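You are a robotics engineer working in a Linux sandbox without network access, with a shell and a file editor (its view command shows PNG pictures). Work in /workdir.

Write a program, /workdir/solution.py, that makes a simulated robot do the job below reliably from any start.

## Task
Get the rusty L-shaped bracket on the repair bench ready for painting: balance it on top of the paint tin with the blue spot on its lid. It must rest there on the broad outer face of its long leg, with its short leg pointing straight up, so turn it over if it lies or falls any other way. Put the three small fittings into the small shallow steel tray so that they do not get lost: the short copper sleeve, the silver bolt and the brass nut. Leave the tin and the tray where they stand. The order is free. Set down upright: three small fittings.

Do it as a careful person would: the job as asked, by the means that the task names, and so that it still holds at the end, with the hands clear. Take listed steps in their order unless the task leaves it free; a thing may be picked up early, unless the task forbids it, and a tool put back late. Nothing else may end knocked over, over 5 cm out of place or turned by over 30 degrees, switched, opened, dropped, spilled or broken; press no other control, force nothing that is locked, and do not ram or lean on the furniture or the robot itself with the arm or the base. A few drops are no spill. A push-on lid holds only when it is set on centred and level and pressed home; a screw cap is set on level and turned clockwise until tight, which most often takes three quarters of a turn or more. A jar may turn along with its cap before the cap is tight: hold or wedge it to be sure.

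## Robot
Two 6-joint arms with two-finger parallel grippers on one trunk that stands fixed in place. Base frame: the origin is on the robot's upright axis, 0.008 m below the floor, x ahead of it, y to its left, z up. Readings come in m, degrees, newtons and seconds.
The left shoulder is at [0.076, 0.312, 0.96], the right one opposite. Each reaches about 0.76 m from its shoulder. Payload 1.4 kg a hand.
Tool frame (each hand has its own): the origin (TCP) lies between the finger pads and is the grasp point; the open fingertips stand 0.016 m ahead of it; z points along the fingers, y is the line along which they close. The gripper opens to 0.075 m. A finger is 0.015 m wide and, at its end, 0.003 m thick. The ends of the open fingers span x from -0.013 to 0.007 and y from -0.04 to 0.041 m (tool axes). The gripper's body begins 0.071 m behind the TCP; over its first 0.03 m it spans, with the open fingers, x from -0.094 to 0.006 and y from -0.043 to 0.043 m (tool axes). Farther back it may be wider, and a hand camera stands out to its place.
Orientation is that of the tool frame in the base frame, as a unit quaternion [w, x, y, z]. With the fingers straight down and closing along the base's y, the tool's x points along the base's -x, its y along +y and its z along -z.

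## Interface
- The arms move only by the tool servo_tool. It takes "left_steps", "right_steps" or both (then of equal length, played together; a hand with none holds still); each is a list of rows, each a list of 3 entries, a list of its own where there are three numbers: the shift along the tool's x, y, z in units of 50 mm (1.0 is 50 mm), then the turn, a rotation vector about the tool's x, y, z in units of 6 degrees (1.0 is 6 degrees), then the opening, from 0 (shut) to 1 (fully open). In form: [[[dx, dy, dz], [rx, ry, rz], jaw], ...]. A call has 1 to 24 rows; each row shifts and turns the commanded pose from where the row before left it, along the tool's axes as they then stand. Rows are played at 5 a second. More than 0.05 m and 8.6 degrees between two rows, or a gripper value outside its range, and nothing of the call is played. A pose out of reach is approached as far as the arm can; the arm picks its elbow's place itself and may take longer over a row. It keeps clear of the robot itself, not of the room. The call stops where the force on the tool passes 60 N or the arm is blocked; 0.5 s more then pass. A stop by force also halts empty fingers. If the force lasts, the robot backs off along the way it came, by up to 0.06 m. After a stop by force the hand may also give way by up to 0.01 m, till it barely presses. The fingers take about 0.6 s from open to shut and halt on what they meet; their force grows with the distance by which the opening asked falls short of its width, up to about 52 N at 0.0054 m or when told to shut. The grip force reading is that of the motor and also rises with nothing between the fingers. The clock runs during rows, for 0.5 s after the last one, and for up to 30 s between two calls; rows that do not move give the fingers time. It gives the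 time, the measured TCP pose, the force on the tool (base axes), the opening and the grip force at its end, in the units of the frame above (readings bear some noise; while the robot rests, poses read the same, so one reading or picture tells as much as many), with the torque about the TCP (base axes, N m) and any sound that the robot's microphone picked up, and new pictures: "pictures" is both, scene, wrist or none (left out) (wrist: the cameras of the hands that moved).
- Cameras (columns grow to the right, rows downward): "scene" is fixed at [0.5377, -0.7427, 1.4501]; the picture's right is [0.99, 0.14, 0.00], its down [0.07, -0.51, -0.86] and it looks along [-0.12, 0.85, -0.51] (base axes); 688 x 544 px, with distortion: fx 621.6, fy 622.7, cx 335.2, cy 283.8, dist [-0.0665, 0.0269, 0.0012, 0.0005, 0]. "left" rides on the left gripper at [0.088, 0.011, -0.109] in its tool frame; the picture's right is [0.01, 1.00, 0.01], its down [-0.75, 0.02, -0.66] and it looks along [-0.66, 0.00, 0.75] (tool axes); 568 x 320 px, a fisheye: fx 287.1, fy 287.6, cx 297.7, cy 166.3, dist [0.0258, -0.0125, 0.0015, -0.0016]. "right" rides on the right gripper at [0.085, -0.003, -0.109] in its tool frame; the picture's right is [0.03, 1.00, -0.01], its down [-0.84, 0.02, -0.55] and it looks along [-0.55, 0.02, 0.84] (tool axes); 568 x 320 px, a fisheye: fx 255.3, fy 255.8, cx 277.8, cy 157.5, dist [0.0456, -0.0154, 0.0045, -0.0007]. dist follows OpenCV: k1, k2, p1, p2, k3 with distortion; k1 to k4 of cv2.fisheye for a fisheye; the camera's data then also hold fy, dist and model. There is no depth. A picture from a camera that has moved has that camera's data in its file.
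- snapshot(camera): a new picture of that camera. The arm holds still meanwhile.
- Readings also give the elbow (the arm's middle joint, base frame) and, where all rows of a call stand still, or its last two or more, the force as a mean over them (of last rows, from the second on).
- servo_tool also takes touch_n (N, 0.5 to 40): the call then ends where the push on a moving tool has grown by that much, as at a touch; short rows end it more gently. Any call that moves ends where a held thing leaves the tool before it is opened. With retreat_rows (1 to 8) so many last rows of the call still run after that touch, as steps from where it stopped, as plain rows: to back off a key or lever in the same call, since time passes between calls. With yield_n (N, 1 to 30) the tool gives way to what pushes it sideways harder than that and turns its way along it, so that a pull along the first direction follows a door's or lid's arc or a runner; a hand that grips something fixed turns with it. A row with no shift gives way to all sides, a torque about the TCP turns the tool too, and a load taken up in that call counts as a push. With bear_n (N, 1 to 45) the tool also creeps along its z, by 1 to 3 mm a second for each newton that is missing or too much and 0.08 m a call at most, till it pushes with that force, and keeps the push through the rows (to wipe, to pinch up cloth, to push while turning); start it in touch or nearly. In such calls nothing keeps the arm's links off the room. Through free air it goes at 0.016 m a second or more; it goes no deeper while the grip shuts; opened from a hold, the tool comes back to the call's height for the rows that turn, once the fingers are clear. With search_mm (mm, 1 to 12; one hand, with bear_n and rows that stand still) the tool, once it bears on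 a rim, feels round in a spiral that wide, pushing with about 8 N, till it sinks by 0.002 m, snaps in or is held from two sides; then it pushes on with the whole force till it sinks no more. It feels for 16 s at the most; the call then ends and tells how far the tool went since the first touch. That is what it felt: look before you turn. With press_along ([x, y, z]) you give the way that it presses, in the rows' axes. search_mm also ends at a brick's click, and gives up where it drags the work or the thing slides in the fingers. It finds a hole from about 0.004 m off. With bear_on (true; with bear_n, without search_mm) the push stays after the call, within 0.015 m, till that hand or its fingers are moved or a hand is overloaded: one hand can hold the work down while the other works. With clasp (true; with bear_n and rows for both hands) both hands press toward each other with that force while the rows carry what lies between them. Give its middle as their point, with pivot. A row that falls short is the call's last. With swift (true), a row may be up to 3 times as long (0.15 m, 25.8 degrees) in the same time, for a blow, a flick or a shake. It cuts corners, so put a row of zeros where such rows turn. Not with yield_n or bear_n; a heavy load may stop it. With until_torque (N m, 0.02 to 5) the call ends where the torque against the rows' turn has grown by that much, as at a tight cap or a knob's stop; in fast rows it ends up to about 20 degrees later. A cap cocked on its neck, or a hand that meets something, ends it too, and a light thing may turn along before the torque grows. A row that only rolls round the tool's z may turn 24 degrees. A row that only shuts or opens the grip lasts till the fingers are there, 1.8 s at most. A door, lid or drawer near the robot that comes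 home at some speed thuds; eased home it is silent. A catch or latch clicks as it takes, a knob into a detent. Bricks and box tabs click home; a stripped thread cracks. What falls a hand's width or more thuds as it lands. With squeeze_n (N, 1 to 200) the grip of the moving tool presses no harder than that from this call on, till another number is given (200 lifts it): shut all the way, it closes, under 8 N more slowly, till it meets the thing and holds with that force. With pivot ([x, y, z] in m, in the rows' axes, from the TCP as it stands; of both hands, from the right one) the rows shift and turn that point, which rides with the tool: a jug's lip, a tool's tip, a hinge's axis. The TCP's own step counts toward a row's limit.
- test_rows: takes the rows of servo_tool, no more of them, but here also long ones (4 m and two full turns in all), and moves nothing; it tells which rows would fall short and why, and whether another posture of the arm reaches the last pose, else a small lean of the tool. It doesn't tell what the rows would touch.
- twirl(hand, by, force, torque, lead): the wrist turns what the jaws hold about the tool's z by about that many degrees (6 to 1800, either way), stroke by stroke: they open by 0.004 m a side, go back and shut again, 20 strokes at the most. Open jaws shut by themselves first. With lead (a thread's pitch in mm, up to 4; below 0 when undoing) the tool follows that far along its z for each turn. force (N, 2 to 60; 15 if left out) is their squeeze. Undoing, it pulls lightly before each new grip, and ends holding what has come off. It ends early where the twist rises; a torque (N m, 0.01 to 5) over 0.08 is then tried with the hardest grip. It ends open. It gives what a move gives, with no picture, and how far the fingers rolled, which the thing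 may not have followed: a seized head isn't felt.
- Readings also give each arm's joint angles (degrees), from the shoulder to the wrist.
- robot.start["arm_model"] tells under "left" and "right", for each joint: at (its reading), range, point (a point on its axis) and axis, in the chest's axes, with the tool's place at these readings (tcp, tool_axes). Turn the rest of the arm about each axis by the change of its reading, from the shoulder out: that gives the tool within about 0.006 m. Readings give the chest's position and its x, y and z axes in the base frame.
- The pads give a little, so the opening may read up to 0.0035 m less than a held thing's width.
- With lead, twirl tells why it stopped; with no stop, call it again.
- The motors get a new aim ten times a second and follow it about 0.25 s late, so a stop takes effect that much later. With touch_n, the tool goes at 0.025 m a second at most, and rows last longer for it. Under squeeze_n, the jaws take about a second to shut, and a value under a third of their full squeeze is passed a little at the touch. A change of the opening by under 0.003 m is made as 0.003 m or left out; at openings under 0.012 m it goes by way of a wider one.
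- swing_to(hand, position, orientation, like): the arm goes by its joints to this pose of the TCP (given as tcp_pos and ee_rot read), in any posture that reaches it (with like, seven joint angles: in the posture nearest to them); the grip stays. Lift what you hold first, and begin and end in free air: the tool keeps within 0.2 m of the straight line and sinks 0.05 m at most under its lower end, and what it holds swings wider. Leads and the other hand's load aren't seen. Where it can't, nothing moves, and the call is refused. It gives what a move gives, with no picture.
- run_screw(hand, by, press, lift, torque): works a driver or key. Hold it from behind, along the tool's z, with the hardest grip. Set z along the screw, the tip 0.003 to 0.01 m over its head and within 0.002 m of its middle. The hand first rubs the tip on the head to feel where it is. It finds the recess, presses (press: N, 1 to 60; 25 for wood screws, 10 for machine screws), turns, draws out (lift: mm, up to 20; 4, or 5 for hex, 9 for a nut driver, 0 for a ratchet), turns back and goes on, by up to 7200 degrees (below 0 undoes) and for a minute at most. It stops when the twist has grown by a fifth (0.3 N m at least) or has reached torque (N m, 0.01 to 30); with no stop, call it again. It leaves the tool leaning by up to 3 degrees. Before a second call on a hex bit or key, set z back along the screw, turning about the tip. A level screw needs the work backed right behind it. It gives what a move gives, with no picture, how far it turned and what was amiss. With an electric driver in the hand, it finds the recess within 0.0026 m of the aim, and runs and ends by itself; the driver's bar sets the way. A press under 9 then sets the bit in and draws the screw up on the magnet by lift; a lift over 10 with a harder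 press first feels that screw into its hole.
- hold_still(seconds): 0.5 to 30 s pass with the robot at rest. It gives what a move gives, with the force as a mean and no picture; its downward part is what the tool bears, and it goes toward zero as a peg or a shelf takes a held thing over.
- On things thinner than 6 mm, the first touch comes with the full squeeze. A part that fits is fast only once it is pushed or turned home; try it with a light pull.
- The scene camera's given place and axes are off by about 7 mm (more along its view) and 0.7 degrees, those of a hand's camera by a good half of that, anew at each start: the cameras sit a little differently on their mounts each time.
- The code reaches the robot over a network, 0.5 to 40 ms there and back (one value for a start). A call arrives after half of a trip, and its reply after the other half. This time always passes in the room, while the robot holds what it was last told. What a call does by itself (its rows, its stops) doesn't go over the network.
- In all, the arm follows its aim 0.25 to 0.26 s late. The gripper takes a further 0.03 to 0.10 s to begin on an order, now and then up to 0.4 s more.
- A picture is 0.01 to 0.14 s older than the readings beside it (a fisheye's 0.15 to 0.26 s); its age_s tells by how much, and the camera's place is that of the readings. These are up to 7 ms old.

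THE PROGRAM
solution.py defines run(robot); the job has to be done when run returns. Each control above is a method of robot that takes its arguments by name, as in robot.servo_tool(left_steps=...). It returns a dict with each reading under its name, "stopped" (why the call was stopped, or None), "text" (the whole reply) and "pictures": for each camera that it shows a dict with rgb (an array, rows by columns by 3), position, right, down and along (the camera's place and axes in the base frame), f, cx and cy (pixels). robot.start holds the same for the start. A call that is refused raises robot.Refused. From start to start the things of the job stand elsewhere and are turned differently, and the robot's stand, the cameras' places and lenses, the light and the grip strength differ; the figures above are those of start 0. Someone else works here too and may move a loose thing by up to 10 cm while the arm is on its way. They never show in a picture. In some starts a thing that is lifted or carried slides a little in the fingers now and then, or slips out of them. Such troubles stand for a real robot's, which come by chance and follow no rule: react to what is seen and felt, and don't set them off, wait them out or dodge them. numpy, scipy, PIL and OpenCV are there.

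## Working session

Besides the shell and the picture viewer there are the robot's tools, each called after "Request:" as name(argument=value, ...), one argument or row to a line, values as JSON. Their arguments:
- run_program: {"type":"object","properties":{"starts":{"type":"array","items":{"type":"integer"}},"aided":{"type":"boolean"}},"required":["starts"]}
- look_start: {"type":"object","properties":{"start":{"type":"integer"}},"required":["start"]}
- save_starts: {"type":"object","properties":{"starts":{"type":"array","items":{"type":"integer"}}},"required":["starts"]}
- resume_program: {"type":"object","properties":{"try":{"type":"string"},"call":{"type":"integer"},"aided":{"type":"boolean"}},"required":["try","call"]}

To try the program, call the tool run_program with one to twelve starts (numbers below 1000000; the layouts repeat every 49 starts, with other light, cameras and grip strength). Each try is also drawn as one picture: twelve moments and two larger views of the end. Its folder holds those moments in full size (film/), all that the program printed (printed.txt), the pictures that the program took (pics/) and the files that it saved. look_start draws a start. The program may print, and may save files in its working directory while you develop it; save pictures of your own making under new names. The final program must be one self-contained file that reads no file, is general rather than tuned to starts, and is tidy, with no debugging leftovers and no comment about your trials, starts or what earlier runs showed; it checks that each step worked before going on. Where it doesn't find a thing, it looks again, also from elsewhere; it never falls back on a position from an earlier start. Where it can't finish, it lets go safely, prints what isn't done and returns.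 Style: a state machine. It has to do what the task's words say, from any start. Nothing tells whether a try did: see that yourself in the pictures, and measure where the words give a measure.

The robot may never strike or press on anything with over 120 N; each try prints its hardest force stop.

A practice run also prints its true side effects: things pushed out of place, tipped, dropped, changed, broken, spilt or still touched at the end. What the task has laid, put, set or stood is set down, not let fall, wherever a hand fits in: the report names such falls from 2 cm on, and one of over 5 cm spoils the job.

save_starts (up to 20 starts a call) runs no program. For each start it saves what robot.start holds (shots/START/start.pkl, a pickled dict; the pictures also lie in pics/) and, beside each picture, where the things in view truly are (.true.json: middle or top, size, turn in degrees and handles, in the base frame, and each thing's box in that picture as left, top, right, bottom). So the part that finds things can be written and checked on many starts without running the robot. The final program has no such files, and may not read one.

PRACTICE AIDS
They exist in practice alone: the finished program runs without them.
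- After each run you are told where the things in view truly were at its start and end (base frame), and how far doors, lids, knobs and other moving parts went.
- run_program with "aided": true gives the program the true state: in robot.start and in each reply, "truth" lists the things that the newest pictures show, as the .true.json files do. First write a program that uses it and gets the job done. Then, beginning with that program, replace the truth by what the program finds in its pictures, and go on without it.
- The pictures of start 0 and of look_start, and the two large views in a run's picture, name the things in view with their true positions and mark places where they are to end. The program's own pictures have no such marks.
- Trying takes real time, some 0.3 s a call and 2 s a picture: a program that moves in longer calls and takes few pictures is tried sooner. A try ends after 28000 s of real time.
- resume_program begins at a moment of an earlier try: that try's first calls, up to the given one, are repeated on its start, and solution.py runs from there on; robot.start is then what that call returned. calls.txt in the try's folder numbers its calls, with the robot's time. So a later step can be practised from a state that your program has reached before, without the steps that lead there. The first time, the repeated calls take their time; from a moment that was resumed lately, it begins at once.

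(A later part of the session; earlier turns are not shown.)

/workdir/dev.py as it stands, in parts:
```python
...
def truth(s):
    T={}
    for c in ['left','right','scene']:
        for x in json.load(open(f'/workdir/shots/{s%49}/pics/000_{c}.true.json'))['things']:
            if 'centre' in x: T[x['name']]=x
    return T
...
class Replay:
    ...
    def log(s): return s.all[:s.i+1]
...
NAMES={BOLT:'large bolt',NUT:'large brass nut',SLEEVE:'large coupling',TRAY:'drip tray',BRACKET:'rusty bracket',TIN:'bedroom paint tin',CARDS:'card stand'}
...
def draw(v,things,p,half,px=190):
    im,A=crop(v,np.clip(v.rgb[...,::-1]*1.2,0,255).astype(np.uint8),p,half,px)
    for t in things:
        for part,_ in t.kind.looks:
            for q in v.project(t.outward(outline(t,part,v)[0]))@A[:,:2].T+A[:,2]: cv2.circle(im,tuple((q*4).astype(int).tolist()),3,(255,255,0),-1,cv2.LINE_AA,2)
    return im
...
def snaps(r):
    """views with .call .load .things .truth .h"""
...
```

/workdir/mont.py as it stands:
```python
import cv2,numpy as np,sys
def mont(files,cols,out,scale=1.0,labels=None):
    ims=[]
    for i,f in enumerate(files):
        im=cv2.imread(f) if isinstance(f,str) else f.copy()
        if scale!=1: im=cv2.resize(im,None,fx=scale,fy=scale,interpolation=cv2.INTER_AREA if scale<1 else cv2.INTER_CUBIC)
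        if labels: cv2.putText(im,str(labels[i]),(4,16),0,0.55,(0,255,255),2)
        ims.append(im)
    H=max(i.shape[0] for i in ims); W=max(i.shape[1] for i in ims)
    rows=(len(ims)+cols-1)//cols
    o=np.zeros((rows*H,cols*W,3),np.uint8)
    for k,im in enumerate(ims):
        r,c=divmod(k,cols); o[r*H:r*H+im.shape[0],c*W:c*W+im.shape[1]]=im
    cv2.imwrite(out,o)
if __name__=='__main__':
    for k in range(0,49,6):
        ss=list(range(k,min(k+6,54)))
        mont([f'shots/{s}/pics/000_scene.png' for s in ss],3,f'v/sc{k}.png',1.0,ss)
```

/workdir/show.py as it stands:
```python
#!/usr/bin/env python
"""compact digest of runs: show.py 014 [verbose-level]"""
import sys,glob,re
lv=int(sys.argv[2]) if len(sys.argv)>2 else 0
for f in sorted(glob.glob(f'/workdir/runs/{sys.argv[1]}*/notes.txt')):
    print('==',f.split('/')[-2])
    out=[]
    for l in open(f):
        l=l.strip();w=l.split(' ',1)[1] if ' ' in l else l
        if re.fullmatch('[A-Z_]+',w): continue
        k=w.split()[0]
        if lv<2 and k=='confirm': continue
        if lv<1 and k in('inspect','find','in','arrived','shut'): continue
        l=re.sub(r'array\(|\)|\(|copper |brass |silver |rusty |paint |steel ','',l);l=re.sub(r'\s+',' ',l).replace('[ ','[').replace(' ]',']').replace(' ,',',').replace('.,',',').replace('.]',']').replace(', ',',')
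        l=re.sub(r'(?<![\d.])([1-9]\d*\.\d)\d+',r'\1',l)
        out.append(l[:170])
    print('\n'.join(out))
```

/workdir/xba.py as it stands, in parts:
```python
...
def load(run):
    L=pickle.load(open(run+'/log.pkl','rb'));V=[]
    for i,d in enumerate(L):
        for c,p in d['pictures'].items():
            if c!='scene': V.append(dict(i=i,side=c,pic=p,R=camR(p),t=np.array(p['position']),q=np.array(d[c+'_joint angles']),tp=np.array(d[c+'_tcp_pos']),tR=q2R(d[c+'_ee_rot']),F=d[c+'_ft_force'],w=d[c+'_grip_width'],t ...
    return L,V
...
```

```bash
cd /workdir && for s in 49 51 52 54 56 58 59; do echo == $s; python show.py 026_start$s 1 | grep -E "FAULT|TROUBLE|inspect sleeve|plan sleeve|find sleeve" | cut -c1-170; done; cat t13.py; cat tilts.py
```

```text
== 49
[43] find sleeve [0.8,0,[0.666,0.108,0.913],0.79,0,[0.666,0.108,0.913],0.76,0,[0.666,0.109,0.913]]
[64] inspect sleeve [0.66,0,0.66,0,0.66,0,0.67,0] [1.0,0.9,[0.665,0.108,0.916],[-0.955,0.153,0],0]
[166] plan sleeve 0 tray left 1.8 w 21 [[-19,49,57,24,-9,-7],47,0.0,[-37,4,123,6,-20,-18],37,0.0]
[183] FAULT sleeve [0.59 0.087 0.96] 44
[184] TROUBLE let go
[191] find sleeve [0.85,1,[0.564,0.097,0.917],0.85,1,[0.564,0.097,0.917],0.31,0,[0.563,0.093,0.917]]
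[195] inspect sleeve [0.83,1,0.84,1,0.83,1,0.26,0] [1.0,0.957,[0.564,0.097,0.917],[0.217,0.264,0],0]
[195] plan sleeve 1 tray left 5.7 w 22 [[-23,26,95,11,-3,-1],48,0.03,[-51,33,88,61,-42,87],32,0.0]
[200] TROUBLE the sleeve is not where it was
[205] inspect sleeve [0.01,1] [1.0,0.941,[0.569,0.098,0.917],[4.6,0.831,0],0]
[213] find sleeve [0.82,1,[0.52,0.026,0.917],0.81,1,[0.52,0.026,0.917],0.24,0,[0.516,0.023,0.918]]
[218] inspect sleeve [0.86,1,0.86,1,0.86,1,0.25,0] [1.0,0.963,[0.52,0.027,0.917],[0.028,-0.008,0],0]
[218] plan sleeve 1 tray left 13.4 w 22 [[-20,32,88,17,37,12],48,-0.28,[-50,33,86,62,-38,87],32,0.0]
[275] inspect sleeve [0.5,0,0.51,0,0.51,0,0.32,1] [1.0,0.949,[0.431,0.086,0.921],[3.6,2.5,0],0]
[294] FAULT bracket [0.595 -0.16 1.0] 170
[295] TROUBLE let go
== 51
[44] find sleeve [0.76,0,[0.508,0.011,0.9],0.76,0,[0.508,0.011,0.9],0.75,0,[0.508,0.011,0.9]]
[61] inspect sleeve [0.86,0,0.87,0,0.87,0,0.87,0] [1.0,1.0,[0.508,0.011,0.902],[-0.185,-0.335,0],0]
[156] plan sleeve 0 tray right 1.7 w 24 [[31,47,57,49,-17,-29],50,0.0,[45,15,103,54,31,75],40,0.0]
[176] FAULT sleeve [0.447 -0.016 0.944] 38
[177] TROUBLE let go
[184] find sleeve [0.84,0,[0.396,-0.036,0.903],0.84,0,[0.396,-0.036,0.903],0.83,0,[0.396,-0.036,0.903]]
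[190] inspect sleeve [0.72,0,0.72,0,0.72,0,0.72,0] [1.0,1.0,[0.396,-0.037,0.903],[0.129,-0.226,0],0]
[190] plan sleeve 0 tray right 1.4 w 24 [[38,27,86,48,-6,-17],50,0.0,[33,22,91,70,-20,-101],40,0.0]
[232] inspect sleeve [0.64,0,0.6,0,0.6,0,0.61,0] [1.0,1.0,[0.349,-0.094,0.908],[0.447,-0.904,0],0]
[249] FAULT bracket [0.468 -0.277 1.0] 153
[250] TROUBLE let go
== 52
[43] find sleeve [0.86,0,[0.562,0.184,0.905],0.86,0,[0.562,0.184,0.905],0.85,0,[0.562,0.184,0.905]]
[64] inspect sleeve [0.7,0,0.7,0,0.7,0,0.7,0] [1.0,0.921,[0.562,0.185,0.906],[1.1,-0.34,0],0]
[162] plan sleeve 0 tray left 1.7 w 21 [[-13,43,59,53,1,1],47,0.0,[-39,23,89,55,21,58],37,0.0]
[180] FAULT sleeve [0.434 0.077 0.951] 45
[181] TROUBLE let go
[189] find sleeve [0.73,1,[0.483,0.124,0.907],0.3,1,[0.486,0.125,0.907],0.26,0,[0.486,0.127,0.907]]
[194] inspect sleeve [0.76,1,0.76,1,0.3,1,0.23,0] [1.0,0.962,[0.483,0.125,0.907],[-0.245,0.208,0],0]
[212] FAULT bracket [0.366 -0.125 1.0] 189
[213] TROUBLE let go
[286] plan sleeve 1 machines left 0.4 w 22 [[-24,42,61,67,6,38],48,0.03,[-15,39,66,66,8,45],48,0.03]
[337] inspect sleeve [0.78,1,0.77,1,0.24,1,0.2,0] [1.0,0.954,[0.497,0.2,0.906],[0.226,0.67,0],0]
[337] plan sleeve 1 machines left 4.5 w 22 [[-24,51,49,80,-20,33],48,0.28,[-28,6,127,3,-37,-24],48,0.12]
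[392] inspect sleeve [0.83,0,0.84,0,0.84,0,0.84,0] [1.0,0.943,[0.452,0.198,0.906],[-5.1,-1.9,0],0]
[392] plan sleeve 0 tray left 1.8 w 22 [[-16,14,105,33,-1,-2],48,-0.0,[-38,18,98,44,20,42],32,-0.0]
[436] inspect sleeve [0.55,0,0.61,0,0.61,0,0.26,1] [1.0,0.958,[0.36,0.032,0.91],[-0.076,0.25,0.698],0]
== 54
[44] find sleeve [0.87,0,[0.66,0.177,0.899],0.87,0,[0.66,0.177,0.899],0.87,0,[0.66,0.177,0.899]]
[65] inspect sleeve [0.79,0,0.8,0,0.79,0,0.8,0] [1.0,0.978,[0.66,0.176,0.901],[1.0,-0.28,0],0]
[125] TROUBLE the nut is not where it was
[186] plan sleeve 0 tray left 2.7 w 23 [[-7,49,63,23,23,21],49,0.0,[-24,27,99,5,10,8],33,0.0]
[202] FAULT sleeve [0.597 0.119 0.936] 34
[203] TROUBLE let go
[210] find sleeve [0.74,1,[0.591,0.154,0.901],0.3,0,[0.586,0.157,0.901],0.25,0,[0.595,0.153,0.901]]
[215] inspect sleeve [0.84,1,0.84,1,0.24,0,0.24,0] [1.0,1.0,[0.591,0.154,0.901],[0.089,-0.572,0],0]
[235] FAULT bracket [0.619 -0.174 1.0] 169
[236] TROUBLE let go
[300] plan sleeve 1 machines left 4.9 w 23 [[-19,52,47,64,-23,-88],39,-0.28,[14,51,63,69,43,-76],49,-0.12]
[352] inspect sleeve [0.82,0,0.83,0,0.83,0,0.83,0] [1.0,0.994,[0.533,0.269,0.902],[0.497,12.1,0],0]
[352] plan sleeve 0 tray left 1.6 w 23 [[-1,31,81,42,12,24],49,0.0,[-26,44,61,48,1,3],33,0.0]
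[396] inspect sleeve [0.53,0,0.53,0,0.53,0,0.53,0] [1.0,0.984,[0.534,0.059,0.906],[1.8,-1.1,0],0]
== 56
[45] find sleeve [0.79,0,[0.701,0.142,0.914],0.78,0,[0.701,0.142,0.914],0.78,0,[0.701,0.142,0.914]]
[64] inspect sleeve [0.85,0,0.85,0,0.85,0,0.85,0] [1.0,1.0,[0.699,0.141,0.914],[-0.545,0.405,0],0]
[176] plan sleeve 0 tray left 3.5 w 23 [[-17,57,43,30,-12,-10],49,0.0,[-50,37,73,60,-49,-77],39,0.0]
[194] FAULT sleeve [0.516 0.035 0.961] 45
[195] TROUBLE let go
[203] find sleeve [0.8,1,[0.56,0.02,0.914],0.79,1,[0.56,0.02,0.914],0.27,0,[0.556,0.016,0.915]]
[207] inspect sleeve [0.81,1,0.8,1,0.22,0,0.23,0] [1.0,1.0,[0.56,0.02,0.915],[0.359,0.028,0],0]
[224] FAULT bracket [0.607 -0.373 1.0] 130
[225] TROUBLE let go
[287] plan sleeve 1 machines left 1.5 w 24 [[-24,48,56,41,23,16],50,-0.16,[-1,19,101,30,29,54],50,0.16]
[344] inspect sleeve [0.82,1,0.82,1,0.23,0,0.22,0] [1.0,1.0,[0.513,0.247,0.914],[2.8,2.4,0],0]
[344] plan sleeve 1 machines left 4.7 w 23 [[-18,47,54,74,-18,41],49,0.28,[-11,6,128,-13,-10,2],49,0.12]
[397] inspect sleeve [0.78,0,0.74,0,0.73,0,0.74,0] [1.0,1.0,[0.508,0.245,0.915],[-1.5,0.395,0],0]
[397] plan sleeve 0 tray left 2.4 w 23 [[-8,20,97,32,-4,-7],49,0.0,[-43,41,61,69,-31,-73],33,0.0]
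[443] inspect sleeve [0.54,0,0.53,0,0.53,0,0.33,1] [1.0,1.0,[0.445,0.02,0.919],[0.953,-1.0,0],0]
== 58
[44] find sleeve [0.9,0,[0.582,0.399,0.911],0.89,0,[0.582,0.399,0.911],0.89,0,[0.582,0.399,0.911]]
[65] inspect sleeve [0.86,0,0.87,0,0.86,0,0.86,0] [1.0,1.0,[0.581,0.399,0.91],[-0.566,-0.456,0],0]
[156] plan sleeve 0 tray left 1.3 w 25 [[11,32,84,24,1,1],51,0.0,[-4,-1,125,17,-12,-15],41,0.0]
[173] FAULT sleeve [0.558 0.387 0.948] 36
[174] TROUBLE let go
[181] find sleeve [0.9,0,[0.564,0.392,0.911],0.9,0,[0.564,0.392,0.911],0.87,0,[0.565,0.392,0.911]]
[186] inspect sleeve [0.87,0,0.86,0,0.86,0,0.86,0] [1.0,1.0,[0.565,0.392,0.911],[0.138,-0.374,0],0]
[186] plan sleeve 0 tray left 1.3 w 24 [[6,31,85,27,-18,-22],50,0.0,[-4,-1,125,17,-12,-15],40,0.0]
[225] inspect sleeve [0.62,0,0.61,0,0.6,0,0.29,1] [1.0,1.0,[0.434,0.299,0.915],[2.8,-1.5,0],0]
[246] FAULT bracket [0.522 -0.167 0.983] 79
[247] TROUBLE let go
== 59
[44] find sleeve [0.87,0,[0.607,-0.08,0.913],0.87,0,[0.607,-0.08,0.913],0.87,0,[0.607,-0.08,0.913]]
[61] inspect sleeve [0.85,0,0.85,0,0.84,0,0.85,0] [1.0,1.0,[0.607,-0.078,0.914],[-0.266,0.312,0],0]
[162] plan sleeve 0 tray right 2.5 w 24 [[23,43,67,26,5,5],50,0.0,[28,15,105,39,40,59],34,0.0]
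[179] FAULT sleeve [0.457 -0.171 0.959] 44
[180] TROUBLE let go
[187] find sleeve [0.65,0,[0.446,-0.174,0.918],0.65,0,[0.446,-0.174,0.918],0.32,1,[0.445,-0.173,0.917]]
[191] inspect sleeve [0.61,0,0.6,0,0.61,0,0.19,1] [1.0,1.0,[0.446,-0.175,0.918],[0.542,-0.356,0],0]
[191] plan sleeve 0 tray right 3.5 w 24 [[33,10,116,21,45,47],40,0.0,[29,4,123,14,40,38],40,0.0]
[232] inspect sleeve [0.76,0,0.76,0,0.33,1,0.34,1] [1.0,1.0,[0.443,-0.194,0.919],[0.253,0.748,0],0]
[250] FAULT bracket [0.43 -0.297 1.1] 203
[251] TROUBLE let go
from dev import *
L=loadlog(sys.argv[1]);a,b=int(sys.argv[2]),int(sys.argv[3])
for i in range(a,b+1):
    n,k,d=L[i]
    if n=='snapshot': continue
    s='left' if ('left_steps' in k or k.get('hand')=='left') else 'right'
    rows=k.get(s+'_steps',[])
    sh=np.sum([r[0] for r in rows],0)*50 if rows else 0
    print(i,n[:5],s[0],len(rows),np.round(sh,1),'t',d['time_s'],np.array(d[s+'_tcp_pos'])*1000,d[s+'_ft_force'],d[s+'_grip_width'],d[s+'_grasp_force'],d['stopped'] or '',[ (t['name'][-7:],t['centre'],t['yaw'],t['tilt']) for t in d.get('truth',[]) if 'centre' in t and any(w in t['name'] for w in sys.argv[4:])] if d['pictures'] else '', d.get('sound',''))
import pickle,glob,sys
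for f in sorted(sum([glob.glob(f'runs/{a}*/log.pkl') for a in sys.argv[1:]],[])):
    L=pickle.load(open(f,'rb'));H={}
    for i,(n,k,d) in enumerate(L):
        for t in d.get('truth',[]) if isinstance(d,dict) else []:
            if 'centre' in t and any(w in t['name'] for w in('bolt','nut','coupling')):
                h=H.setdefault(t['name'].split()[-1],[])
                if not h or abs(h[-1][1]-t.get('tilt',0))>12: h.append((i,t.get('tilt',0)))
    print(f.split('/')[1],{k:[x[1] for x in v] for k,v in H.items() if len(v)>1})
```

```bash
cd /workdir && cat src/k_plan.py
```

```text
# ---------------------------------------------------------------------------------------- planning

STAND_OFF = 45 * MM     # from this distance the hand goes straight to a place
HOVER = 6 * MM          # from this height it goes straight down
BEARING = 11 * MM       # so much too low it aims, to press on a thing with a few newtons


@dataclass
class Visit:
    """How the hand comes to a thing, or leaves it."""

    tool: np.ndarray    # the hand's pose at the thing
    back: np.ndarray    # the direction in which it draws back
    opening: float

    @property
    def outside(self):
        return shifted(self.tool, STAND_OFF * self.back)


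@dataclass
class Transfer:
    """One pick and place."""

    arm: Arm
    thing: Thing
    width: float
    take: Visit
    put: Visit
    placed: Thing       # the thing as it is to stand
    support: Thing      # what it is to stand on
    cost: float = 0.0
    dragged: bool = False


def pinches(thing, dragging):
    """Where the fingers may meet a thing, in its own frame: rows of centre, closing direction, width and cost."""
    def rows(part, centres, directions, misfit=0.0):
        centres, directions = np.array(centres, float), np.array(directions, float)
        table = np.c_[directions, np.ptp(part.corners @ directions.T, axis=0), misfit + np.zeros(len(directions))]
        return [np.r_[centre[:3] * MM, sign * row[:3], row[3], row[4] + centre[3]]
                for centre in centres for row in table for sign in (1, -1)]

    kind = thing.kind
    if kind is BRACKET:
        long_leg, short_leg = kind.parts
        found = (rows(short_leg, [(-77.5, y, z, abs(y) / 10 + abs(z - 36) / 25) for y in (-7, 0, 7) for z in (20, 32, 42, 52)], [(1, 0, 0)])
                 + rows(short_leg, [(-74, 0, z, abs(z - 32) / 20) for z in (20, 32, 42, 50)], [(0, 1, 0)], 5.0)
                 + rows(long_leg, [(-20, 0, 2.5, 1)], [(0, 0, 1)]))
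        along = [(x, 0, 2.5, 1 + abs(x + 20) / 20) for x in (-48, -20, 10, 40, 68)]
        if dragging or thing.rest > 2:
            found += rows(long_leg, along, [(0, 1, 0)])
        if thing.rest:
            found += rows(long_leg, along, [(0, 0, 1)])
        return np.array(found)
    if kind is BOLT:
        slants = np.array([-16, -8, 0, 8, 16]) * (2 if dragging else 1) * DEG
        centres = [(x, 0, 0, abs(x + 5) / 15) for x in (-11, -5, 4, 13, 21)]
        return np.array(rows(kind.parts[1], centres, turn(X, slants)[..., Y], 2 * np.abs(slants))
                        + rows(Solid(kind.corners), [(0, 0, 0, 1.5)], [kind.rests[0][X, :3]]))
    around = np.arange(0, 180, 7.5) * DEG
    directions = turn(Z, around)[..., X]
    if kind is NUT:
        return np.array(rows(kind.parts[0], [(0, 0, 0, 0)], directions, (np.abs(around % (60 * DEG) / DEG - 30) / 14) ** 2))
    return np.array(rows(kind.parts[0], [(0, 0, z, abs(z - 1) / 8) for z in (-7, -3, 1, 5, 9)], directions))


def holds(thing, dragging=False):
    """All the ways of holding a thing as it rests: the tool's poses, the widths and the costs."""
    table = pinches(thing, dragging)
    slant = np.abs(table[:, 3:6] @ thing.pose[Z, :3])
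    table = table[slant < max(slant.min() + 0.1, 0.6 if dragging and thing.kind is BOLT else 0.3)]
    which, lean = grid(np.arange(len(table)), np.r_[-78:-44:2, -44:72:4] * DEG).T
    table = table[which.astype(int)]
    closing = table[:, 3:6] @ thing.pose[:3, :3].T
    sideways = unit(np.cross(UP, closing))
    rotation = np.stack([sideways, closing, np.cross(sideways, closing)], -1) @ turn(Y, lean)
    tools = make_pose(rotation, thing.outward(table[:, :3]) - rotation @ [0.5 * MM, 0, 10 * MM])
    widths = table[:, 6] * thing.size
    tools[:, Z, 3] += np.maximum(thing.foot + 0.8 * MM - fingertip_height(tools, widths), 0)
    return tools, widths, table[:, 7] + 4 * np.abs(closing[:, Z])


def presses(thing, shoulder):
    """The same for laying the shut fingers flat on top of a fitting. So the hand reaches farthest."""
    if thing.kind is BOLT:
        along = np.array([-12, -4, 4, 12, 20]) * MM
        spots, costs = thing.outward(grid(along, [0], [0])) + BOLT.parts[1].high[Z] * UP, np.abs(along) / (10 * MM)
    else:
        spots, costs = np.array([[*thing.position[:2], thing.corners[:, Z].max()]]), np.zeros(1)
    overlaps = np.array([9, 11, 13, 15, 18, 22] if thing.kind is SLEEVE else [5, 9, 13]) * MM
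    spot, overlap, aside, pitch, roll = grid(np.arange(len(spots)), overlaps, np.arange(-42, 43, 6) * DEG,
                                             np.r_[34:54:4, 54:75:2] * DEG, [-90 * DEG, 90 * DEG]).T
    x, y, _ = thing.position - shoulder
    heading = turn(Z, np.arctan2(y, x) + aside)
    rotation = heading @ turn(Y, np.pi - pitch) @ turn(Z, roll)
    tips = spots[spot.astype(int)] + heading[..., X] * overlap[:, None]
    costs = costs[spot.astype(int)] + 8 * ramp(overlap, overlaps[-1], overlaps[0]) ** 3 + 3 * ramp(pitch, 60 * DEG, 30 * DEG)
    return make_pose(rotation, tips - rotation[..., Z] * 16 * MM), np.zeros(len(tips)), costs


def awkwardness(arm, joints):
    """The cost of postures; infinite where they are out of reach."""
    margin = arm.margin(joints)
    lean = np.pi - joints[..., 1:4].sum(-1)
    cost = (0.6 * (lean - 20 * DEG) ** 2 + 0.5 * joints[..., 4] ** 2 + 0.12 * joints[..., 5] ** 2
            + 0.8 * ramp(margin, 12 * DEG, 0) + 2 * ramp(joints[..., 2], 60 * DEG, 20 * DEG) ** 2
            + sum(3 * ramp(length(joints - tried), 30 * DEG, 0) for tried in arm.tried))
    return np.where(margin > 0, cost, np.inf)


def tightness(gaps):
    return np.where(gaps > 1 * MM, 4 * ramp(gaps, 14 * MM, 0) ** 2 + 6 * ramp(gaps, 6 * MM, 0) ** 2, np.inf)


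def standing(thing, frame, places, rest=0, step=10, tilt=0.0):
    """The thing's poses at the given places of a frame, turned every way.

    With a tilt, it stands on an edge, so much short of being turned over, and will rock into place."""
    rotation = thing.kind.rests[rest][:3, :3]
    rotation = rotation_matrix(at_most(np.cross(rotation @ thing.pose[Z, :3], UP), tilt)) @ rotation
    resting = make_pose(rotation, -(thing.kind.corners @ rotation[Z]).min() * thing.size * UP)
    ways = make_pose(turn(Z, np.arange(0, 360, step) * DEG)) @ resting
    return (frame @ make_pose(position=places)[:, None] @ ways).reshape(-1, 4, 4)


class Planner:
    """Chooses the arm, the grip and the place for moving a thing."""

    NO_ROOM = 80.0

    def __init__(self, world):
        self.world = world

    def supposing(self, thing):
        """A planner for the world as it would be with this thing in it."""
        world = copy.copy(self.world)
        world.things = {**world.things, thing.kind: thing}
        return Planner(world)

    def shortlist(self, costs, count):
        """The cheapest choices, followed by others at random."""
        order = np.argsort(costs)
        return np.r_[order[:count // 2], self.world.random.permutation(order[count // 2:])[:count // 2]]

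    def hand_costs(self, arm, tools, widths, others, extra, most):
        """Adds the costs of the hand's poses to the extra ones. Only so many poses are tried; the rest are ruled out."""
        joints = arm.linkage.inverse(tools)
        camera = (tools @ arm.hand.mount[:, 3])[:, Z] - self.world.height
        costs = extra + awkwardness(arm, joints) + ramp(camera, 28 * MM, 10 * MM)
        tried = np.flatnonzero(np.isfinite(costs) & (camera > 10 * MM))
        tried = tried[self.shortlist(costs[tried], most)]
        spare = np.minimum(2 * widths[tried], 10 * MM)
        around, below = self.world.gaps(arm, joints[tried], widths[tried] + spare, things=others)
        clear = below + spare / 2 * np.abs(tools[tried, Z, Y]) > 0
        totals = np.full(len(tools), np.inf)
        totals[tried[clear]] = (costs[tried] + tightness(around))[clear]
        return totals

    def grips(self, arm, thing, dragging=False):
        """The holds that this arm can take."""
        tools, widths, costs = holds(thing, dragging)
        costs = self.hand_costs(arm, tools, widths, self.world.apart_from(thing.kind), costs, 900)
        usable = np.flatnonzero(np.isfinite(costs))
        spare = (20 if thing.kind is BRACKET else 4) * MM
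        own, _ = self.world.gaps(arm, arm.linkage.inverse(tools[usable]), widths[usable] + spare, things=[thing])
        usable = usable[own > 0.5 * MM]
        return tools[usable], widths[usable], costs[usable]

    def visit(self, arm, thing, tool, width, lifted=True):
        """The roomiest straight way for the hand to and from a thing, and for the thing in the hand."""
        others = self.world.apart_from(thing.kind)
        upward = unit(UP - tool[Z, Y] * tool[:3, Y])
        best, best_room = None, 0.0
        for share in (0.25, 0.0, 0.6, 1.0):
            back = unit((1 - share) * upward - share * tool[:3, Z])
            shifts = np.linspace(0, STAND_OFF, 10)[:, None] * back
            joints = arm.linkage.inverse(shifted(tool, shifts))
            if arm.margin(joints).min() < 0:
                continue
            passing = self.room(thing, shifted(thing.pose, shifts * lifted))
            loaded = passing[1:].min() + max(2 * MM - passing[0], 0)
            for spare in np.array([26, 16, 10]) * MM:
                opening = min(width + spare, FULL_OPENING)
                empty = self.world.gaps(arm, joints, opening, things=others + [thing])[0].min()
                room = min(empty, 8 * MM) * min(loaded, 8 * MM)
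                if empty > 0.5 * MM and room > 1.15 * best_room:
                    best, best_room = Visit(tool, back, opening), room
        return best

    def transfers(self, thing, goals, goal_costs, support, given=None):
        """Yields ways of taking the thing to different goals, cheap ones first.

        Where grips are given for each arm, they count as taken already."""
        grips = given or {arm: self.grips(arm, thing) for arm in self.world.arms}
        heights = np.unique(goals[:, Z].round(4), axis=0)
        choices = []
        for arm, (tools, widths, costs) in grips.items():
            held = invert(thing.pose) @ tools
            lowest = carry(held, [arm.hand.mount[:3, 3], PALM_EDGE]) @ heights[:, :3].T + heights[:, 3]
            from_above = np.flatnonzero((lowest.min(1) > self.world.height + 10 * MM).any(1))
            grip, goal = grid(from_above[self.shortlist(costs[from_above], 80)], self.shortlist(goal_costs, 1200)).astype(int).T
            puts = goals[goal] @ held[grip]
            totals = self.hand_costs(arm, puts, widths[grip], self.world.apart_from(thing.kind), costs[grip] + goal_costs[goal], 1500)
            choices += [(totals[k], arm, grip[k], goals[goal[k]], puts[k]) for k in np.flatnonzero(np.isfinite(totals))]
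        apart, turned = (0.12, 0.4) if support.kind is MACHINES else (thing.kind.radius / 2 + 4 * MM, np.inf)
        takes, offered, failures = {}, [], 0
        for cost, arm, grip, goal, put_tool in sorted(choices, key=lambda choice: choice[0]):
            if any(length((goal - other)[:3, 3]) < apart and np.abs(goal - other).max() < turned for other in offered):
                continue
            tool, width = grips[arm][0][grip], grips[arm][1][grip]
            if (arm, grip) not in takes:
                takes[arm, grip] = Visit(tool, UP, width) if given else self.visit(arm, thing, tool, width)
            if takes[arm, grip] and failures < 60:
                placed = replace(thing, pose=goal)
                put = self.visit(arm, placed, put_tool, width)
                failures += put is None
                if put:
                    offered.append(goal)
                    yield Transfer(arm, thing, width, takes[arm, grip], put, placed, support, cost)

    def room(self, thing, poses):
        """The thing's distance from all the others, at each pose."""
        room = np.zeros(len(poses))
        for some in batches(len(poses), 600):
            skin = carry(poses[some], thing.kind.skin * thing.size)
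            room[some] = np.min([other.gap(skin, 0.0, 80 * MM) for other in self.world.apart_from(thing.kind)], 0)
        return room

    def goals(self, thing):
        """The poses in which the job wants the thing, their costs, and what it then stands on."""
        if thing.kind is BRACKET:
            tin = self.world.things[TIN]
            poses = standing(thing, tin.pose, np.array([[0, 0, TIN_LID * tin.size]]), step=5)
            which, drawn_in = grid(np.arange(len(poses)), np.array([0, 8, 16, 22]) * MM).T
            poses = poses[which.astype(int)] @ make_pose(position=np.outer(BRACKET_BALANCE + drawn_in, [-thing.size, 0, 0]))
            return poses, tightness(self.room(thing, shifted(poses, 14 * MM * UP))) + (drawn_in / (9 * MM)) ** 2, tin
        tray = self.world.things[TRAY]
        places = grid(np.linspace(-36, 36, 15), np.linspace(-19, 19, 9), [0]) * MM * tray.size + TRAY_FLOOR * UP
        poses = standing(thing, tray.pose, places, step=15)
        room = self.room(thing, poses)
        poses, room = poses[room > MM], room[room > MM]
        return poses, tightness(room) + self.crowding(thing, poses, carry(tray.pose, places[::2] + 5 * MM * UP)), tray

    def crowding(self, thing, poses, spots):
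        """For each pose, the cost of the room that it leaves at the best spots for the fittings that follow."""
        count = len(self.to_follow(thing))
        free = np.min([other.gap(spots[:, None], 0.0) for other in self.world.apart_from(thing.kind)], 0)
        free = np.minimum(free, Solid(thing.kind.corners).distance(carry(invert(poses), spots))) - 12 * MM
        if count > 1:
            second = [np.minimum(free, length(spots - spot) - 24 * MM).max(1) for spot in spots]
            free = np.minimum(free, np.transpose(second))
        return 3 * count * tightness(free.max(1, initial=1.1 * MM))

    def to_follow(self, thing):
        """The fittings that will have to share the tray with this thing."""
        return [kind for kind in FITTINGS if thing.kind in FITTINGS and kind is not thing.kind and not self.world.in_tray(kind)]

    def later_costs(self, placed):
        """What it would cost to set down the remaining fittings, however they may then be held."""
        if not self.to_follow(placed):
            return 0.0
        later, kind = self.supposing(placed), self.to_follow(placed)[0]
        thing = Thing(kind, kind.rests[0])
        grips = dict.fromkeys(self.world.arms, holds(thing))
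        transfer = next(later.transfers(thing, *later.goals(thing), grips), None)
        return transfer.cost + later.later_costs(transfer.placed) if transfer else self.NO_ROOM

    def to_goal(self, thing, given=None):
        return self.transfers(thing, *self.goals(thing), given)

    def best_to_goal(self, thing, given=None):
        choices = itertools.islice(self.to_goal(thing, given), 6 if self.to_follow(thing) else 1)
        return min(choices, key=lambda transfer: transfer.cost + 2 * self.later_costs(transfer.placed), default=None)

    def make_room(self, thing):
        """Shifts a fitting within the tray if it leaves no room for this one."""
        inside = [other for other in self.world.apart_from(thing.kind) if thing.kind in self.to_follow(other) and self.world.in_tray(other.kind)]
        if not inside or self.later_costs(inside[0]) < self.NO_ROOM:
            return None
        shifts = filter(None, map(self.best_to_goal, inside))
        return next((transfer for transfer in shifts if self.later_costs(transfer.placed) < self.NO_ROOM), None)

    def spot_costs(self, thing, poses, shoulder, radius):
        """The costs of leaving the thing on the bench: it should lie free, and within the radius of the shoulder."""
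        room = self.room(thing, poses)
        from_edge = self.world.things[MACHINES].inward(carry(poses, thing.kind.corners))[..., X].min(1) - BENCH_TOP.low[X]
        costs = (25 * np.maximum(length((poses[:, :3, 3] - shoulder)[:, :2]) - radius, 0) + 4 * ramp(room, 80 * MM, 0)
                 + 2 * ramp(from_edge, 0.1, 0) + 2 * length(poses[:, :3, 3] - thing.position))
        return np.where((room > 8 * MM) & (from_edge > 20 * MM), costs, np.inf)

    def to_bench(self, thing, rests, shoulder, given=None):
        bench = self.world.things[MACHINES]
        places = grid(np.arange(-0.29, -0.06, 0.04), np.arange(-0.62, 0.4, 0.04), [0])
        places = places[length(bench.outward(places) - thing.position) < 0.5]
        ways = [(rest, tilt * DEG) for rest in rests for tilt in ((0,) if rest == thing.rest else (0, 12, 24))]
        poses = np.concatenate([standing(thing, bench.pose, places, rest, 20, tilt) for rest, tilt in ways])
        costs = self.spot_costs(thing, poses, shoulder, 0.47) + 3 * np.repeat(ways, len(poses) // len(ways), 0)[:, 1]
        return self.transfers(thing, poses[np.isfinite(costs)], costs[np.isfinite(costs)], bench, given)

    def goal_shoulder(self, thing):
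        target = self.world.things[TIN if thing.kind is BRACKET else TRAY].position
        return min((arm.linkage.base for arm in self.world.arms), key=lambda base: length(base - target))

    def righting(self, thing):
        """Sets a thing that has fallen over upright on the bench, or at least one step nearer to that."""
        for rests in [[0], [1, 2], [3]][:(0, 1, 1, 2, 3)[thing.rest]]:
            transfer = next(self.to_bench(thing, rests, self.goal_shoulder(thing)), None)
            if transfer:
                return transfer
        return None

    def relay(self, thing):
        """Moves the thing to a spot from which it can go on with another grip or the other arm."""
        for transfer in itertools.islice(self.to_bench(thing, [thing.rest], self.goal_shoulder(thing)), 14):
            later = self.supposing(transfer.placed)
            if next(later.to_goal(transfer.placed), None) or later.righting(transfer.placed):
                return transfer
        return None

    def swivel(self, thing):
        """Takes the bracket's short leg or the bolt's shank with the jaws askew, so that it swings round as they shut."""
        if thing.kind not in (BRACKET, BOLT) or thing.rest > 0:
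            return None
        hinge = make_pose(position=thing.outward(thing.kind.parts[1].corners).mean(0))
        choices = []
        for angle in np.array([-36, -24, -12, 12, 24, 36]) * DEG:
            poses = hinge @ make_pose(turn(Z, np.linspace(0, angle, 10))) @ invert(hinge) @ thing.pose
            room, turned = self.room(thing, poses), replace(thing, pose=poses[-1])
            transfer = room.min() >= min(room[0], 8 * MM) and (next(self.to_goal(turned), None) or self.relay(turned))
            take = transfer and transfer.width < 10 * MM and self.visit(transfer.arm, thing, transfer.take.tool, 20 * MM)
            if take:
                cost = transfer.cost + 4 * abs(angle) + 15 * abs(take.tool[Z, Y])
                choices.append(replace(transfer, thing=thing, take=take, cost=cost))
        return min(choices, key=lambda choice: choice.cost, default=None)

    def best_slide(self, arm, thing, tool, width):
        """The straight shift along the bench that leaves the thing best placed, and the cost of that place."""
        directions = turn(Z, np.arange(-90, 91, 10) * DEG) @ unit((arm.linkage.base - thing.position) * [1, 1, 0])
        longest = 120 * MM
        if width == 0 and thing.kind is SLEEVE:
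            # The sleeve lags behind the fingers. They would tip it if their ends came over its bore.
            overlap = (carry(tool, [16 * MM * UP])[0] - thing.position) @ unit(tool[:3, Z] * [1, 1, 0])
            longest = max(4 * (overlap - 8 * MM), 14 * MM)
        shifts = (directions[:, None] * np.linspace(0, longest, 16)[:, None]).reshape(-1, 3)
        joints, poses = arm.linkage.inverse(shifted(tool, shifts)), shifted(thing.pose, shifts)
        gaps, _ = self.world.gaps(arm, joints, width, things=self.world.apart_from(thing.kind))
        room = self.room(thing, poses)
        clear = (gaps >= min(gaps[0], 10 * MM)) & (room >= min(room[0], 4 * MM)) & (arm.margin(joints) > 0)
        clear = np.logical_and.accumulate(clear.reshape(len(directions), -1), 1).ravel() & (length(shifts) > 10 * MM + longest / 10)
        costs = np.where(clear, self.spot_costs(thing, poses, arm.linkage.base, 0.45 if thing.rest else 0.62), np.inf)
        if width == 0 and (thing.kind is BOLT or thing.rest):
            # Under a finger, a round thing rolls unless it goes lengthwise.
            across = length(np.cross(directions, thing.pose[:3, X if thing.kind is BOLT else Z]))
            costs += np.repeat(across + 12 * ramp(across, 0.52, 0.8), len(shifts) // len(directions))
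        return shifts[costs.argmin()], costs.min()

    def touch(self, arm, thing, tool):
        """The roomiest straight way for the shut fingers to and from the top of a thing."""
        def room(back):
            joints = arm.linkage.inverse(shifted(tool, np.linspace(HOVER * UP, STAND_OFF * back, 8)))
            gaps, _ = self.world.gaps(arm, joints, 0.0, things=self.world.apart_from(thing.kind))
            return (gaps.min() > MM and arm.margin(joints).min() > 0) * np.minimum(gaps, 15 * MM).sum()

        back = max((unit(UP - share * tool[:3, Z]) for share in (0.4, 0.0, 1.0, 2.5)), key=room)
        return Visit(tool, back, 0.0) if room(back) > 0 else None

    def drag(self, thing):
        """Slides a thing along the bench that is hemmed in, or too far off to be lifted."""
        choices, transfers = [], []
        for arm in self.world.arms:
            choices += [(cost, arm, tool, width) for tool, width, cost in zip(*self.grips(arm, thing, dragging=True))]
            if thing.kind in FITTINGS:
                tools, widths, costs = presses(thing, arm.linkage.base)
                costs = self.hand_costs(arm, tools, widths, self.world.apart_from(thing.kind), costs, 900)
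                choices += [(cost, arm, tool, 0.0) for tool, cost in zip(tools, costs) if np.isfinite(cost)]
        for k in self.shortlist([choice[0] for choice in choices], 24):
            cost, arm, tool, width = choices[k]
            shift, spot_cost = self.best_slide(arm, thing, tool, width)
            placed = replace(thing, pose=shifted(thing.pose, shift))
            take, put = (self.visit(arm, there, hand, width, lifted=False) if width else self.touch(arm, there, hand)
                         for there, hand in ((thing, tool), (placed, shifted(tool, shift))))
            if take and put and np.isfinite(spot_cost):
                transfers.append(Transfer(arm, thing, width, take, put, placed, self.world.things[MACHINES], cost + spot_cost, True))
        return min(transfers, key=lambda transfer: transfer.cost, default=None)

    def next_transfer(self, things):
        """What to do next: bring a thing to its goal, or else prepare for that."""
        direct = [transfer for thing in things for transfer in itertools.islice(self.to_goal(thing), 1)]
        if direct:
            return self.best_to_goal(direct[0].thing) or direct[0]
        steps = (step(thing) for step in (self.righting, self.make_room, self.relay, self.swivel, self.drag) for thing in things)
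        return next(filter(None, steps), None)
```

```bash
cd /workdir && cat t33.py; python t13.py 026_start51 56 192 coupling | grep coupl | cut -c1-250 | head -40; python - <<'E'
import pickle
for r in ('026_start51','026_start52'):
    L=pickle.load(open(f'runs/{r}/log.pkl','rb'))
    print(r,[(i,[ (t['tilt']) for t in d.get('truth',[]) if 'coupling' in t['name']]) for i,(n,k,d) in enumerate(L) if isinstance(d,dict) and d.get('pictures')])
E
```

```text
"""t33.py RUN:KIND:call,call ... crops with believed outlines"""
from dev import *
ims=[];lb=[]
for a in sys.argv[1:]:
    r,k,cs=a.split(':');k=globals()[k];V=snaps(r)
    for c in map(int,cs.split(',')):
        i=max(i for i,v in enumerate(V) if v.call<=c);v=V[i];n=V[min(i+1,len(V)-1)]
        t=v.load if v.load is not None and v.load.kind is k else n.things.get(k) or v.things[k]
        ims.append(draw(v,[t],t.position,k.radius+.025,300));lb.append(f'{r[9:]}:{v.call} t{v.truth.get(NAMES[k],{}).get("tilt")}')
mont(ims,4,'v/a.png',1,lb)
026_start51 [(0, [0]), (6, [0]), (8, [0]), (10, [0]), (12, [0]), (14, [0]), (17, [0]), (19, [0]), (21, [0]), (23, [0]), (25, [0]), (28, [0]), (30, [0]), (32, [0]), (34, [0]), (38, [0]), (40, [0]), (42, [0]), (44, [0]), (46, [0]), (49, [0]), (51, [0]), (53, [0]), (55, [0]), (57, [0]), (59, [0]), (61, [0]), (63, [0]), (65, [0]), (67, [0]), (70, [0]), (75, [0]), (86, [0]), (89, [0]), (111, [0]), (113, [0]), (117, [0]), (129, [0]), (133, [0]), (154, [0]), (156, [0]), (164, [0]), (175, [0]), (180, [180]), (182, [180]), (184, [180]), (187, [180]), (190, [180]), (193, [180]), (204, [178]), (207, [179]), (230, [180]), (232, [180]), (236, [180]), (248, [180]), (253, [180]), (255, [180]), (257, [180]), (260, [180]), (262, [180]), (265, [180]), (277, [180]), (282, [180]), (306, [180]), (309,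 [180]), (311, [180]), (313, [180])]
026_start52 [(0, [0]), (6, [0]), (8, [0]), (10, [0]), (12, [0]), (14, [0]), (17, [0]), (19, [0]), (21, [0]), (23, [0]), (25, [0]), (28, [0]), (30, [0]), (32, [0]), (34, [0]), (37, [0]), (39, [0]), (41, [0]), (43, [0]), (46, [0]), (49, [0]), (52, [0]), (54, [0]), (57, [0]), (59, [0]), (62, [0]), (64, [0]), (66, [0]), (68, [0]), (70, [0]), (73, [0]), (78, [0]), (92, [0]), (96, [0]), (117, [0]), (119, [0]), (123, [0]), (134, [0]), (139, [0]), (160, [0]), (162, [0]), (166, [0]), (179, [0]), (185, [90]), (187, [90]), (189, [90]), (191, [90]), (194, [90]), (200, [90]), (211, [90]), (217, [90]), (221, [90]), (225, [90]), (229, [90]), (233, [90]), (241, [90]), (252, [90]), (258, [90]), (282, [90]), (286, [90]), (291, [90]), (305, [89]), (310, [89]), (335, [90]), (337, [90]), (346, [90]), (362, [91]), (366, [157]), (390, [180]), (392, [180]), (397, [180]), (408, [179]), (413, [179]), (434, [180]), (436, [180]), (438, [180]), (440, [180])]
```

```bash
cd /workdir && sed -n 1,200p dev.py; cat > t43.py <<'E'
"""t43.py RUN:KIND:call,call ... crops without outlines"""
from dev import *
ims=[];lb=[]
for a in sys.argv[1:]:
    r,k,cs=a.split(':');k=globals()[k];V=snaps(r)
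    for c in map(int,cs.split(',')):
        i=max(i for i,v in enumerate(V) if v.call<=c);v=V[i];n=V[min(i+1,len(V)-1)]
        t=v.load if v.load is not None and v.load.kind is k else n.things.get(k) or v.things[k]
        ims.append(draw(v,[],t.position,k.radius+.006,300));lb.append(f'{r[9:]}:{v.call} t{v.truth.get(NAMES[k],{}).get("tilt")}')
mont(ims,4,'v/a.png',1,lb)
E
python t43.py 026_start51:SLEEVE:59,61,164,175,187,190,193,204 026_start52:SLEEVE:191,194,291,305,335,337,346,362
```

```text
import os;os.environ['OMP_NUM_THREADS']='1';os.environ['OPENBLAS_NUM_THREADS']='1'
import glob,pickle,sys,time,json
for _f in sorted(glob.glob('/workdir/src/[a-z]_*.py')): exec(compile(open(_f).read(),_f,'exec'))
from mont import mont
np.set_printoptions(suppress=True,precision=3,linewidth=170)
def truth(s):
    T={}
    for c in ['left','right','scene']:
        for x in json.load(open(f'/workdir/shots/{s%49}/pics/000_{c}.true.json'))['things']:
            if 'centre' in x: T[x['name']]=x
    return T
def note(*a): print(*a)
def loadlog(r): return pickle.load(open(glob.glob(f'/workdir/runs/{r}/log.pkl')[-1],'rb'))
def pics(r,sel=None,cols=4,scale=.85,out='v/a.png'):
    ims=[];lb=[];k=0
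    for i,(n,a,d) in enumerate(loadlog(r)):
        for c,p in d['pictures'].items():
            if i:
                if sel is None or k in sel: ims.append(p['rgb'][::-1,::-1,::-1] if c!='scene' else p['rgb'][...,::-1]);lb.append(f'{k}:{i}{c[0]}')
                k+=1
    mont(ims,cols,out,scale,lb)
class End(BaseException): pass
class Replay:
    class Refused(Exception): pass
    def __init__(s,r,stop=None): s.all=loadlog(r);s.start=s.all[0][2];s.i=0;s.stop=stop or len(s.all)-1
    @property
    def log(s): return s.all[:s.i+1]
    def __getattr__(s,n):
        def f(**k):
            if s.i>=s.stop: raise End()
            s.i+=1;return s.all[s.i][2]
        return f
def truths(L):
    T={}
    for _,_,r in L:
        for t in r.get('truth',[]):
            if 'centre' in t: T.setdefault(t['name'],t)
    return T
def calib(r,n=99,inc=False):
    L=loadlog(r)
    if isinstance(L[0],dict): L=[(0,0,d) for d in L if d['tag'] in('v','start')]
    H=[HandModel(s,L[0][2]) for s in('left','right')];C=Calibration(H)
    V=[(h,d,i) for i,(_,_,d) in enumerate(L) if i for h in H if h.side in d['pictures']][:n]
    for h in H: h.find_fingertips([d['pictures'][h.side]['rgb'] for g,d,_ in V if g is h][:9])
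    first=10 if any(g is H[1] for g,_,_ in V[:10]) else len(V)
    for k,(h,d,i) in enumerate(V):
        v=View(h,d);v.call=i;v.truth={t['name']:t for t in d.get('truth',[]) if 'centre' in t};C.add(v)
        if k==first-1: C.adjust(30);C.find_height();C.adjust(6)
        elif k>=first: C.adjust()
    C.adjust(3)
    return C,{**truth(int(r.split('start')[1])),**truths(L)}
def blob(C,p,ch,r=.05):
    O=[]
    for v in C.views:
        m=(paints(v.rgb)[...,ch]>.5).astype(np.uint8);n,lab,st,mid=cv2.connectedComponentsWithStats(m);op=v.hand.open_view(.075);op[[0,-1]]=0;op[:,[0,-1]]=0
        for k in range(1,n):
            if st[k,4]<12: continue
            d=unit(v.rays(np.argwhere(lab==k)[:,::-1]).mean(0))
            if length(np.cross(d,p-v.eye))<r and op[lab==k].all(): O.append((v.eye,d))
    if len(O)<2: return None
    E,D=map(np.array,zip(*O));P=np.eye(3)-D[:,:,None]*D[:,None];x=np.array(p)
    for s in (.03,.02,.01,.005,.003,.002,.001,.001):
        e=length(np.cross(D,x-E));w=1/(1+(e/s)**2)**2;x=np.linalg.solve((P*w[:,None,None]).sum(0),np.einsum('n,nij,nj->i',w,P,E))
    return x if (e<.002).sum()>=3 else None
NAMES={BOLT:'large bolt',NUT:'large brass nut',SLEEVE:'large coupling',TRAY:'drip tray',BRACKET:'rusty bracket',TIN:'bedroom paint tin',CARDS:'card stand'}
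def cached(r):
    f=f'/workdir/v/c_{r}.pkl'
    if not os.path.exists(f):
        C,T=calib(r);M=locate_machines(C.views[:18],C.height)
        pickle.dump((C.views,C.height,M.pose,T),open(f,'wb'))
    V,h,Mp,T=pickle.load(open(f,'rb'));M=Thing(MACHINES,Mp)
    a,b=(np.array(T[k]['centre']) for k in('paint shaker start button','wire wheel'))
    G=Mp@invert(make_pose(turn(Z,np.arctan2(*(b-a)[1::-1])-np.arctan2(-.685,-.104)),a-[0,0,.05]))
    th={k:Thing(k,G@make_pose(turn(Z,T[n]['yaw']*DEG),T[n]['centre'][:2]+[a[2]-.05])@k.rests[0]) for k,n in NAMES.items()}
    return V,h,M,th,T
SETS=['010_start0']+[f'011_start{s}' for s in(1,3,6,8,14,19,27,40)]
def crop(v,img,p,half,px=110):
    c=v.project(p);s=px/(2*half*270/length(p-v.eye));A=np.array([[-s,0,px/2+s*c[0]],[0,-s,px/2+s*c[1]]])
    return cv2.warpAffine(img,A,(px,px),flags=cv2.INTER_CUBIC),A
def bestviews(V,t,n):
    P=t.outward(t.kind.corners);return sorted([v for v in V if sample(v.hand.open_view(v.opening),v.project(P)).mean()>.9],key=lambda v:length(v.eye-t.position))[:n]
def draw(v,things,p,half,px=190):
    im,A=crop(v,np.clip(v.rgb[...,::-1]*1.2,0,255).astype(np.uint8),p,half,px)
    for t in things:
        for part,_ in t.kind.looks:
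            for q in v.project(t.outward(outline(t,part,v)[0]))@A[:,:2].T+A[:,2]: cv2.circle(im,tuple((q*4).astype(int).tolist()),3,(255,255,0),-1,cv2.LINE_AA,2)
    return im
def yaw(t): return np.arctan2(t.pose[1,0],t.pose[0,0])/DEG
def dyaw(a,b):
    r=a.kind.repeat/DEG;return 0 if r==0 else (yaw(a)-yaw(b)+r/2)%r-r/2
def labelled(r):
    """views with per-view true things (mapped to the calibration's gauge)"""
    V,h,M,th,T=cached(r);g=M.outward(grid(np.arange(-.33,0,.015),np.arange(-.66,.6,.015),[0]))
    G=th[TIN].pose@invert(make_pose(turn(Z,T[NAMES[TIN]]['yaw']*DEG),T[NAMES[TIN]]['centre']));z0=T[NAMES[TIN]]['foot_top_z'][0];cur=dict(T)
    for v in V:
        v.compare_with_wood(g);cur.update(v.truth);v.things={}
        for k,n in NAMES.items():
            t=cur[n];P=G@make_pose(turn(Z,(t['yaw']+30*(k is NUT))*DEG)@k.rests[0][:3,:3],t['centre'])
            size=t['size'][0]/np.ptp(k.corners[:,0]) if k is not CARDS else 1
            P[2,3]=h+(t['foot_top_z'][0] if k in (TRAY,BRACKET,CARDS) else t['centre'][2])-z0
            v.things[k]=Thing(k,P,size,seen=n in v.truth,score=t['tilt'])
    return V,M
def replay(r,stop,quiet=True):
    """re-runs the Job on a logged run up to call `stop` (code must be unchanged in its calls)"""
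    global note
    old=note
    if quiet: note=lambda *a: None
    J=Job(Replay(r,stop))
    try: J.run()
    except End: pass
    note=old
    return J
KINDS={k.name:k for k in (*LOOSE,CARDS,MACHINES,UNSEEN)}
def _obj(c,d): o=object.__new__(c);o.__dict__.update(d);return o
def snaps(r):
    """views with .call .load .things .truth .h"""
    out=[];cur={}
    for s in pickle.load(open(f'/workdir/runs/{r}/snap.pkl','rb')):
        v=s['view']
            h=v['hand'];v=_obj(View,v);v.hand=_obj(HandModel,{**h,'nominal':Linkage(h['nominal']),'lens':_obj(Lens,h['lens'])})
        v.tints=v.tints.astype(np.float32);v.call=s['call'];v.h=s['h'];cur={**cur,**s['truth']};v.truth=cur;v.shown=set(s['truth'])
        v.things={KINDS[n]:Thing(KINDS[n],*p) for n,p in s['things'].items()}
        v.load=s['load'] and Thing(KINDS[s['load'][0]],v.tool@s['load'][1],s['load'][2]);out.append(v)
    return out
def world_at(r,call=9999):
    """World as believed at the last picture before `call`, arms at home"""
    V=[v for v in snaps(r) if v.call<=call];W=World(Replay(r));W.calibration.height=V[-1].h;W.things.update(V[-1].things)
    for a in W.arms:
        a.hand=([a.hand]+[v.hand for v in V if v.hand.side==a.side])[-1]
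        P=a.linkage.forward(W.home(a));a.reply=dict(a.reply,**{a.side+'_tcp_pos':P[:3,3],a.side+'_ee_rot':np.roll(Rotation.from_matrix(P[:3,:3]).as_quat(),1)})
    W.views.extend(V);return W
```

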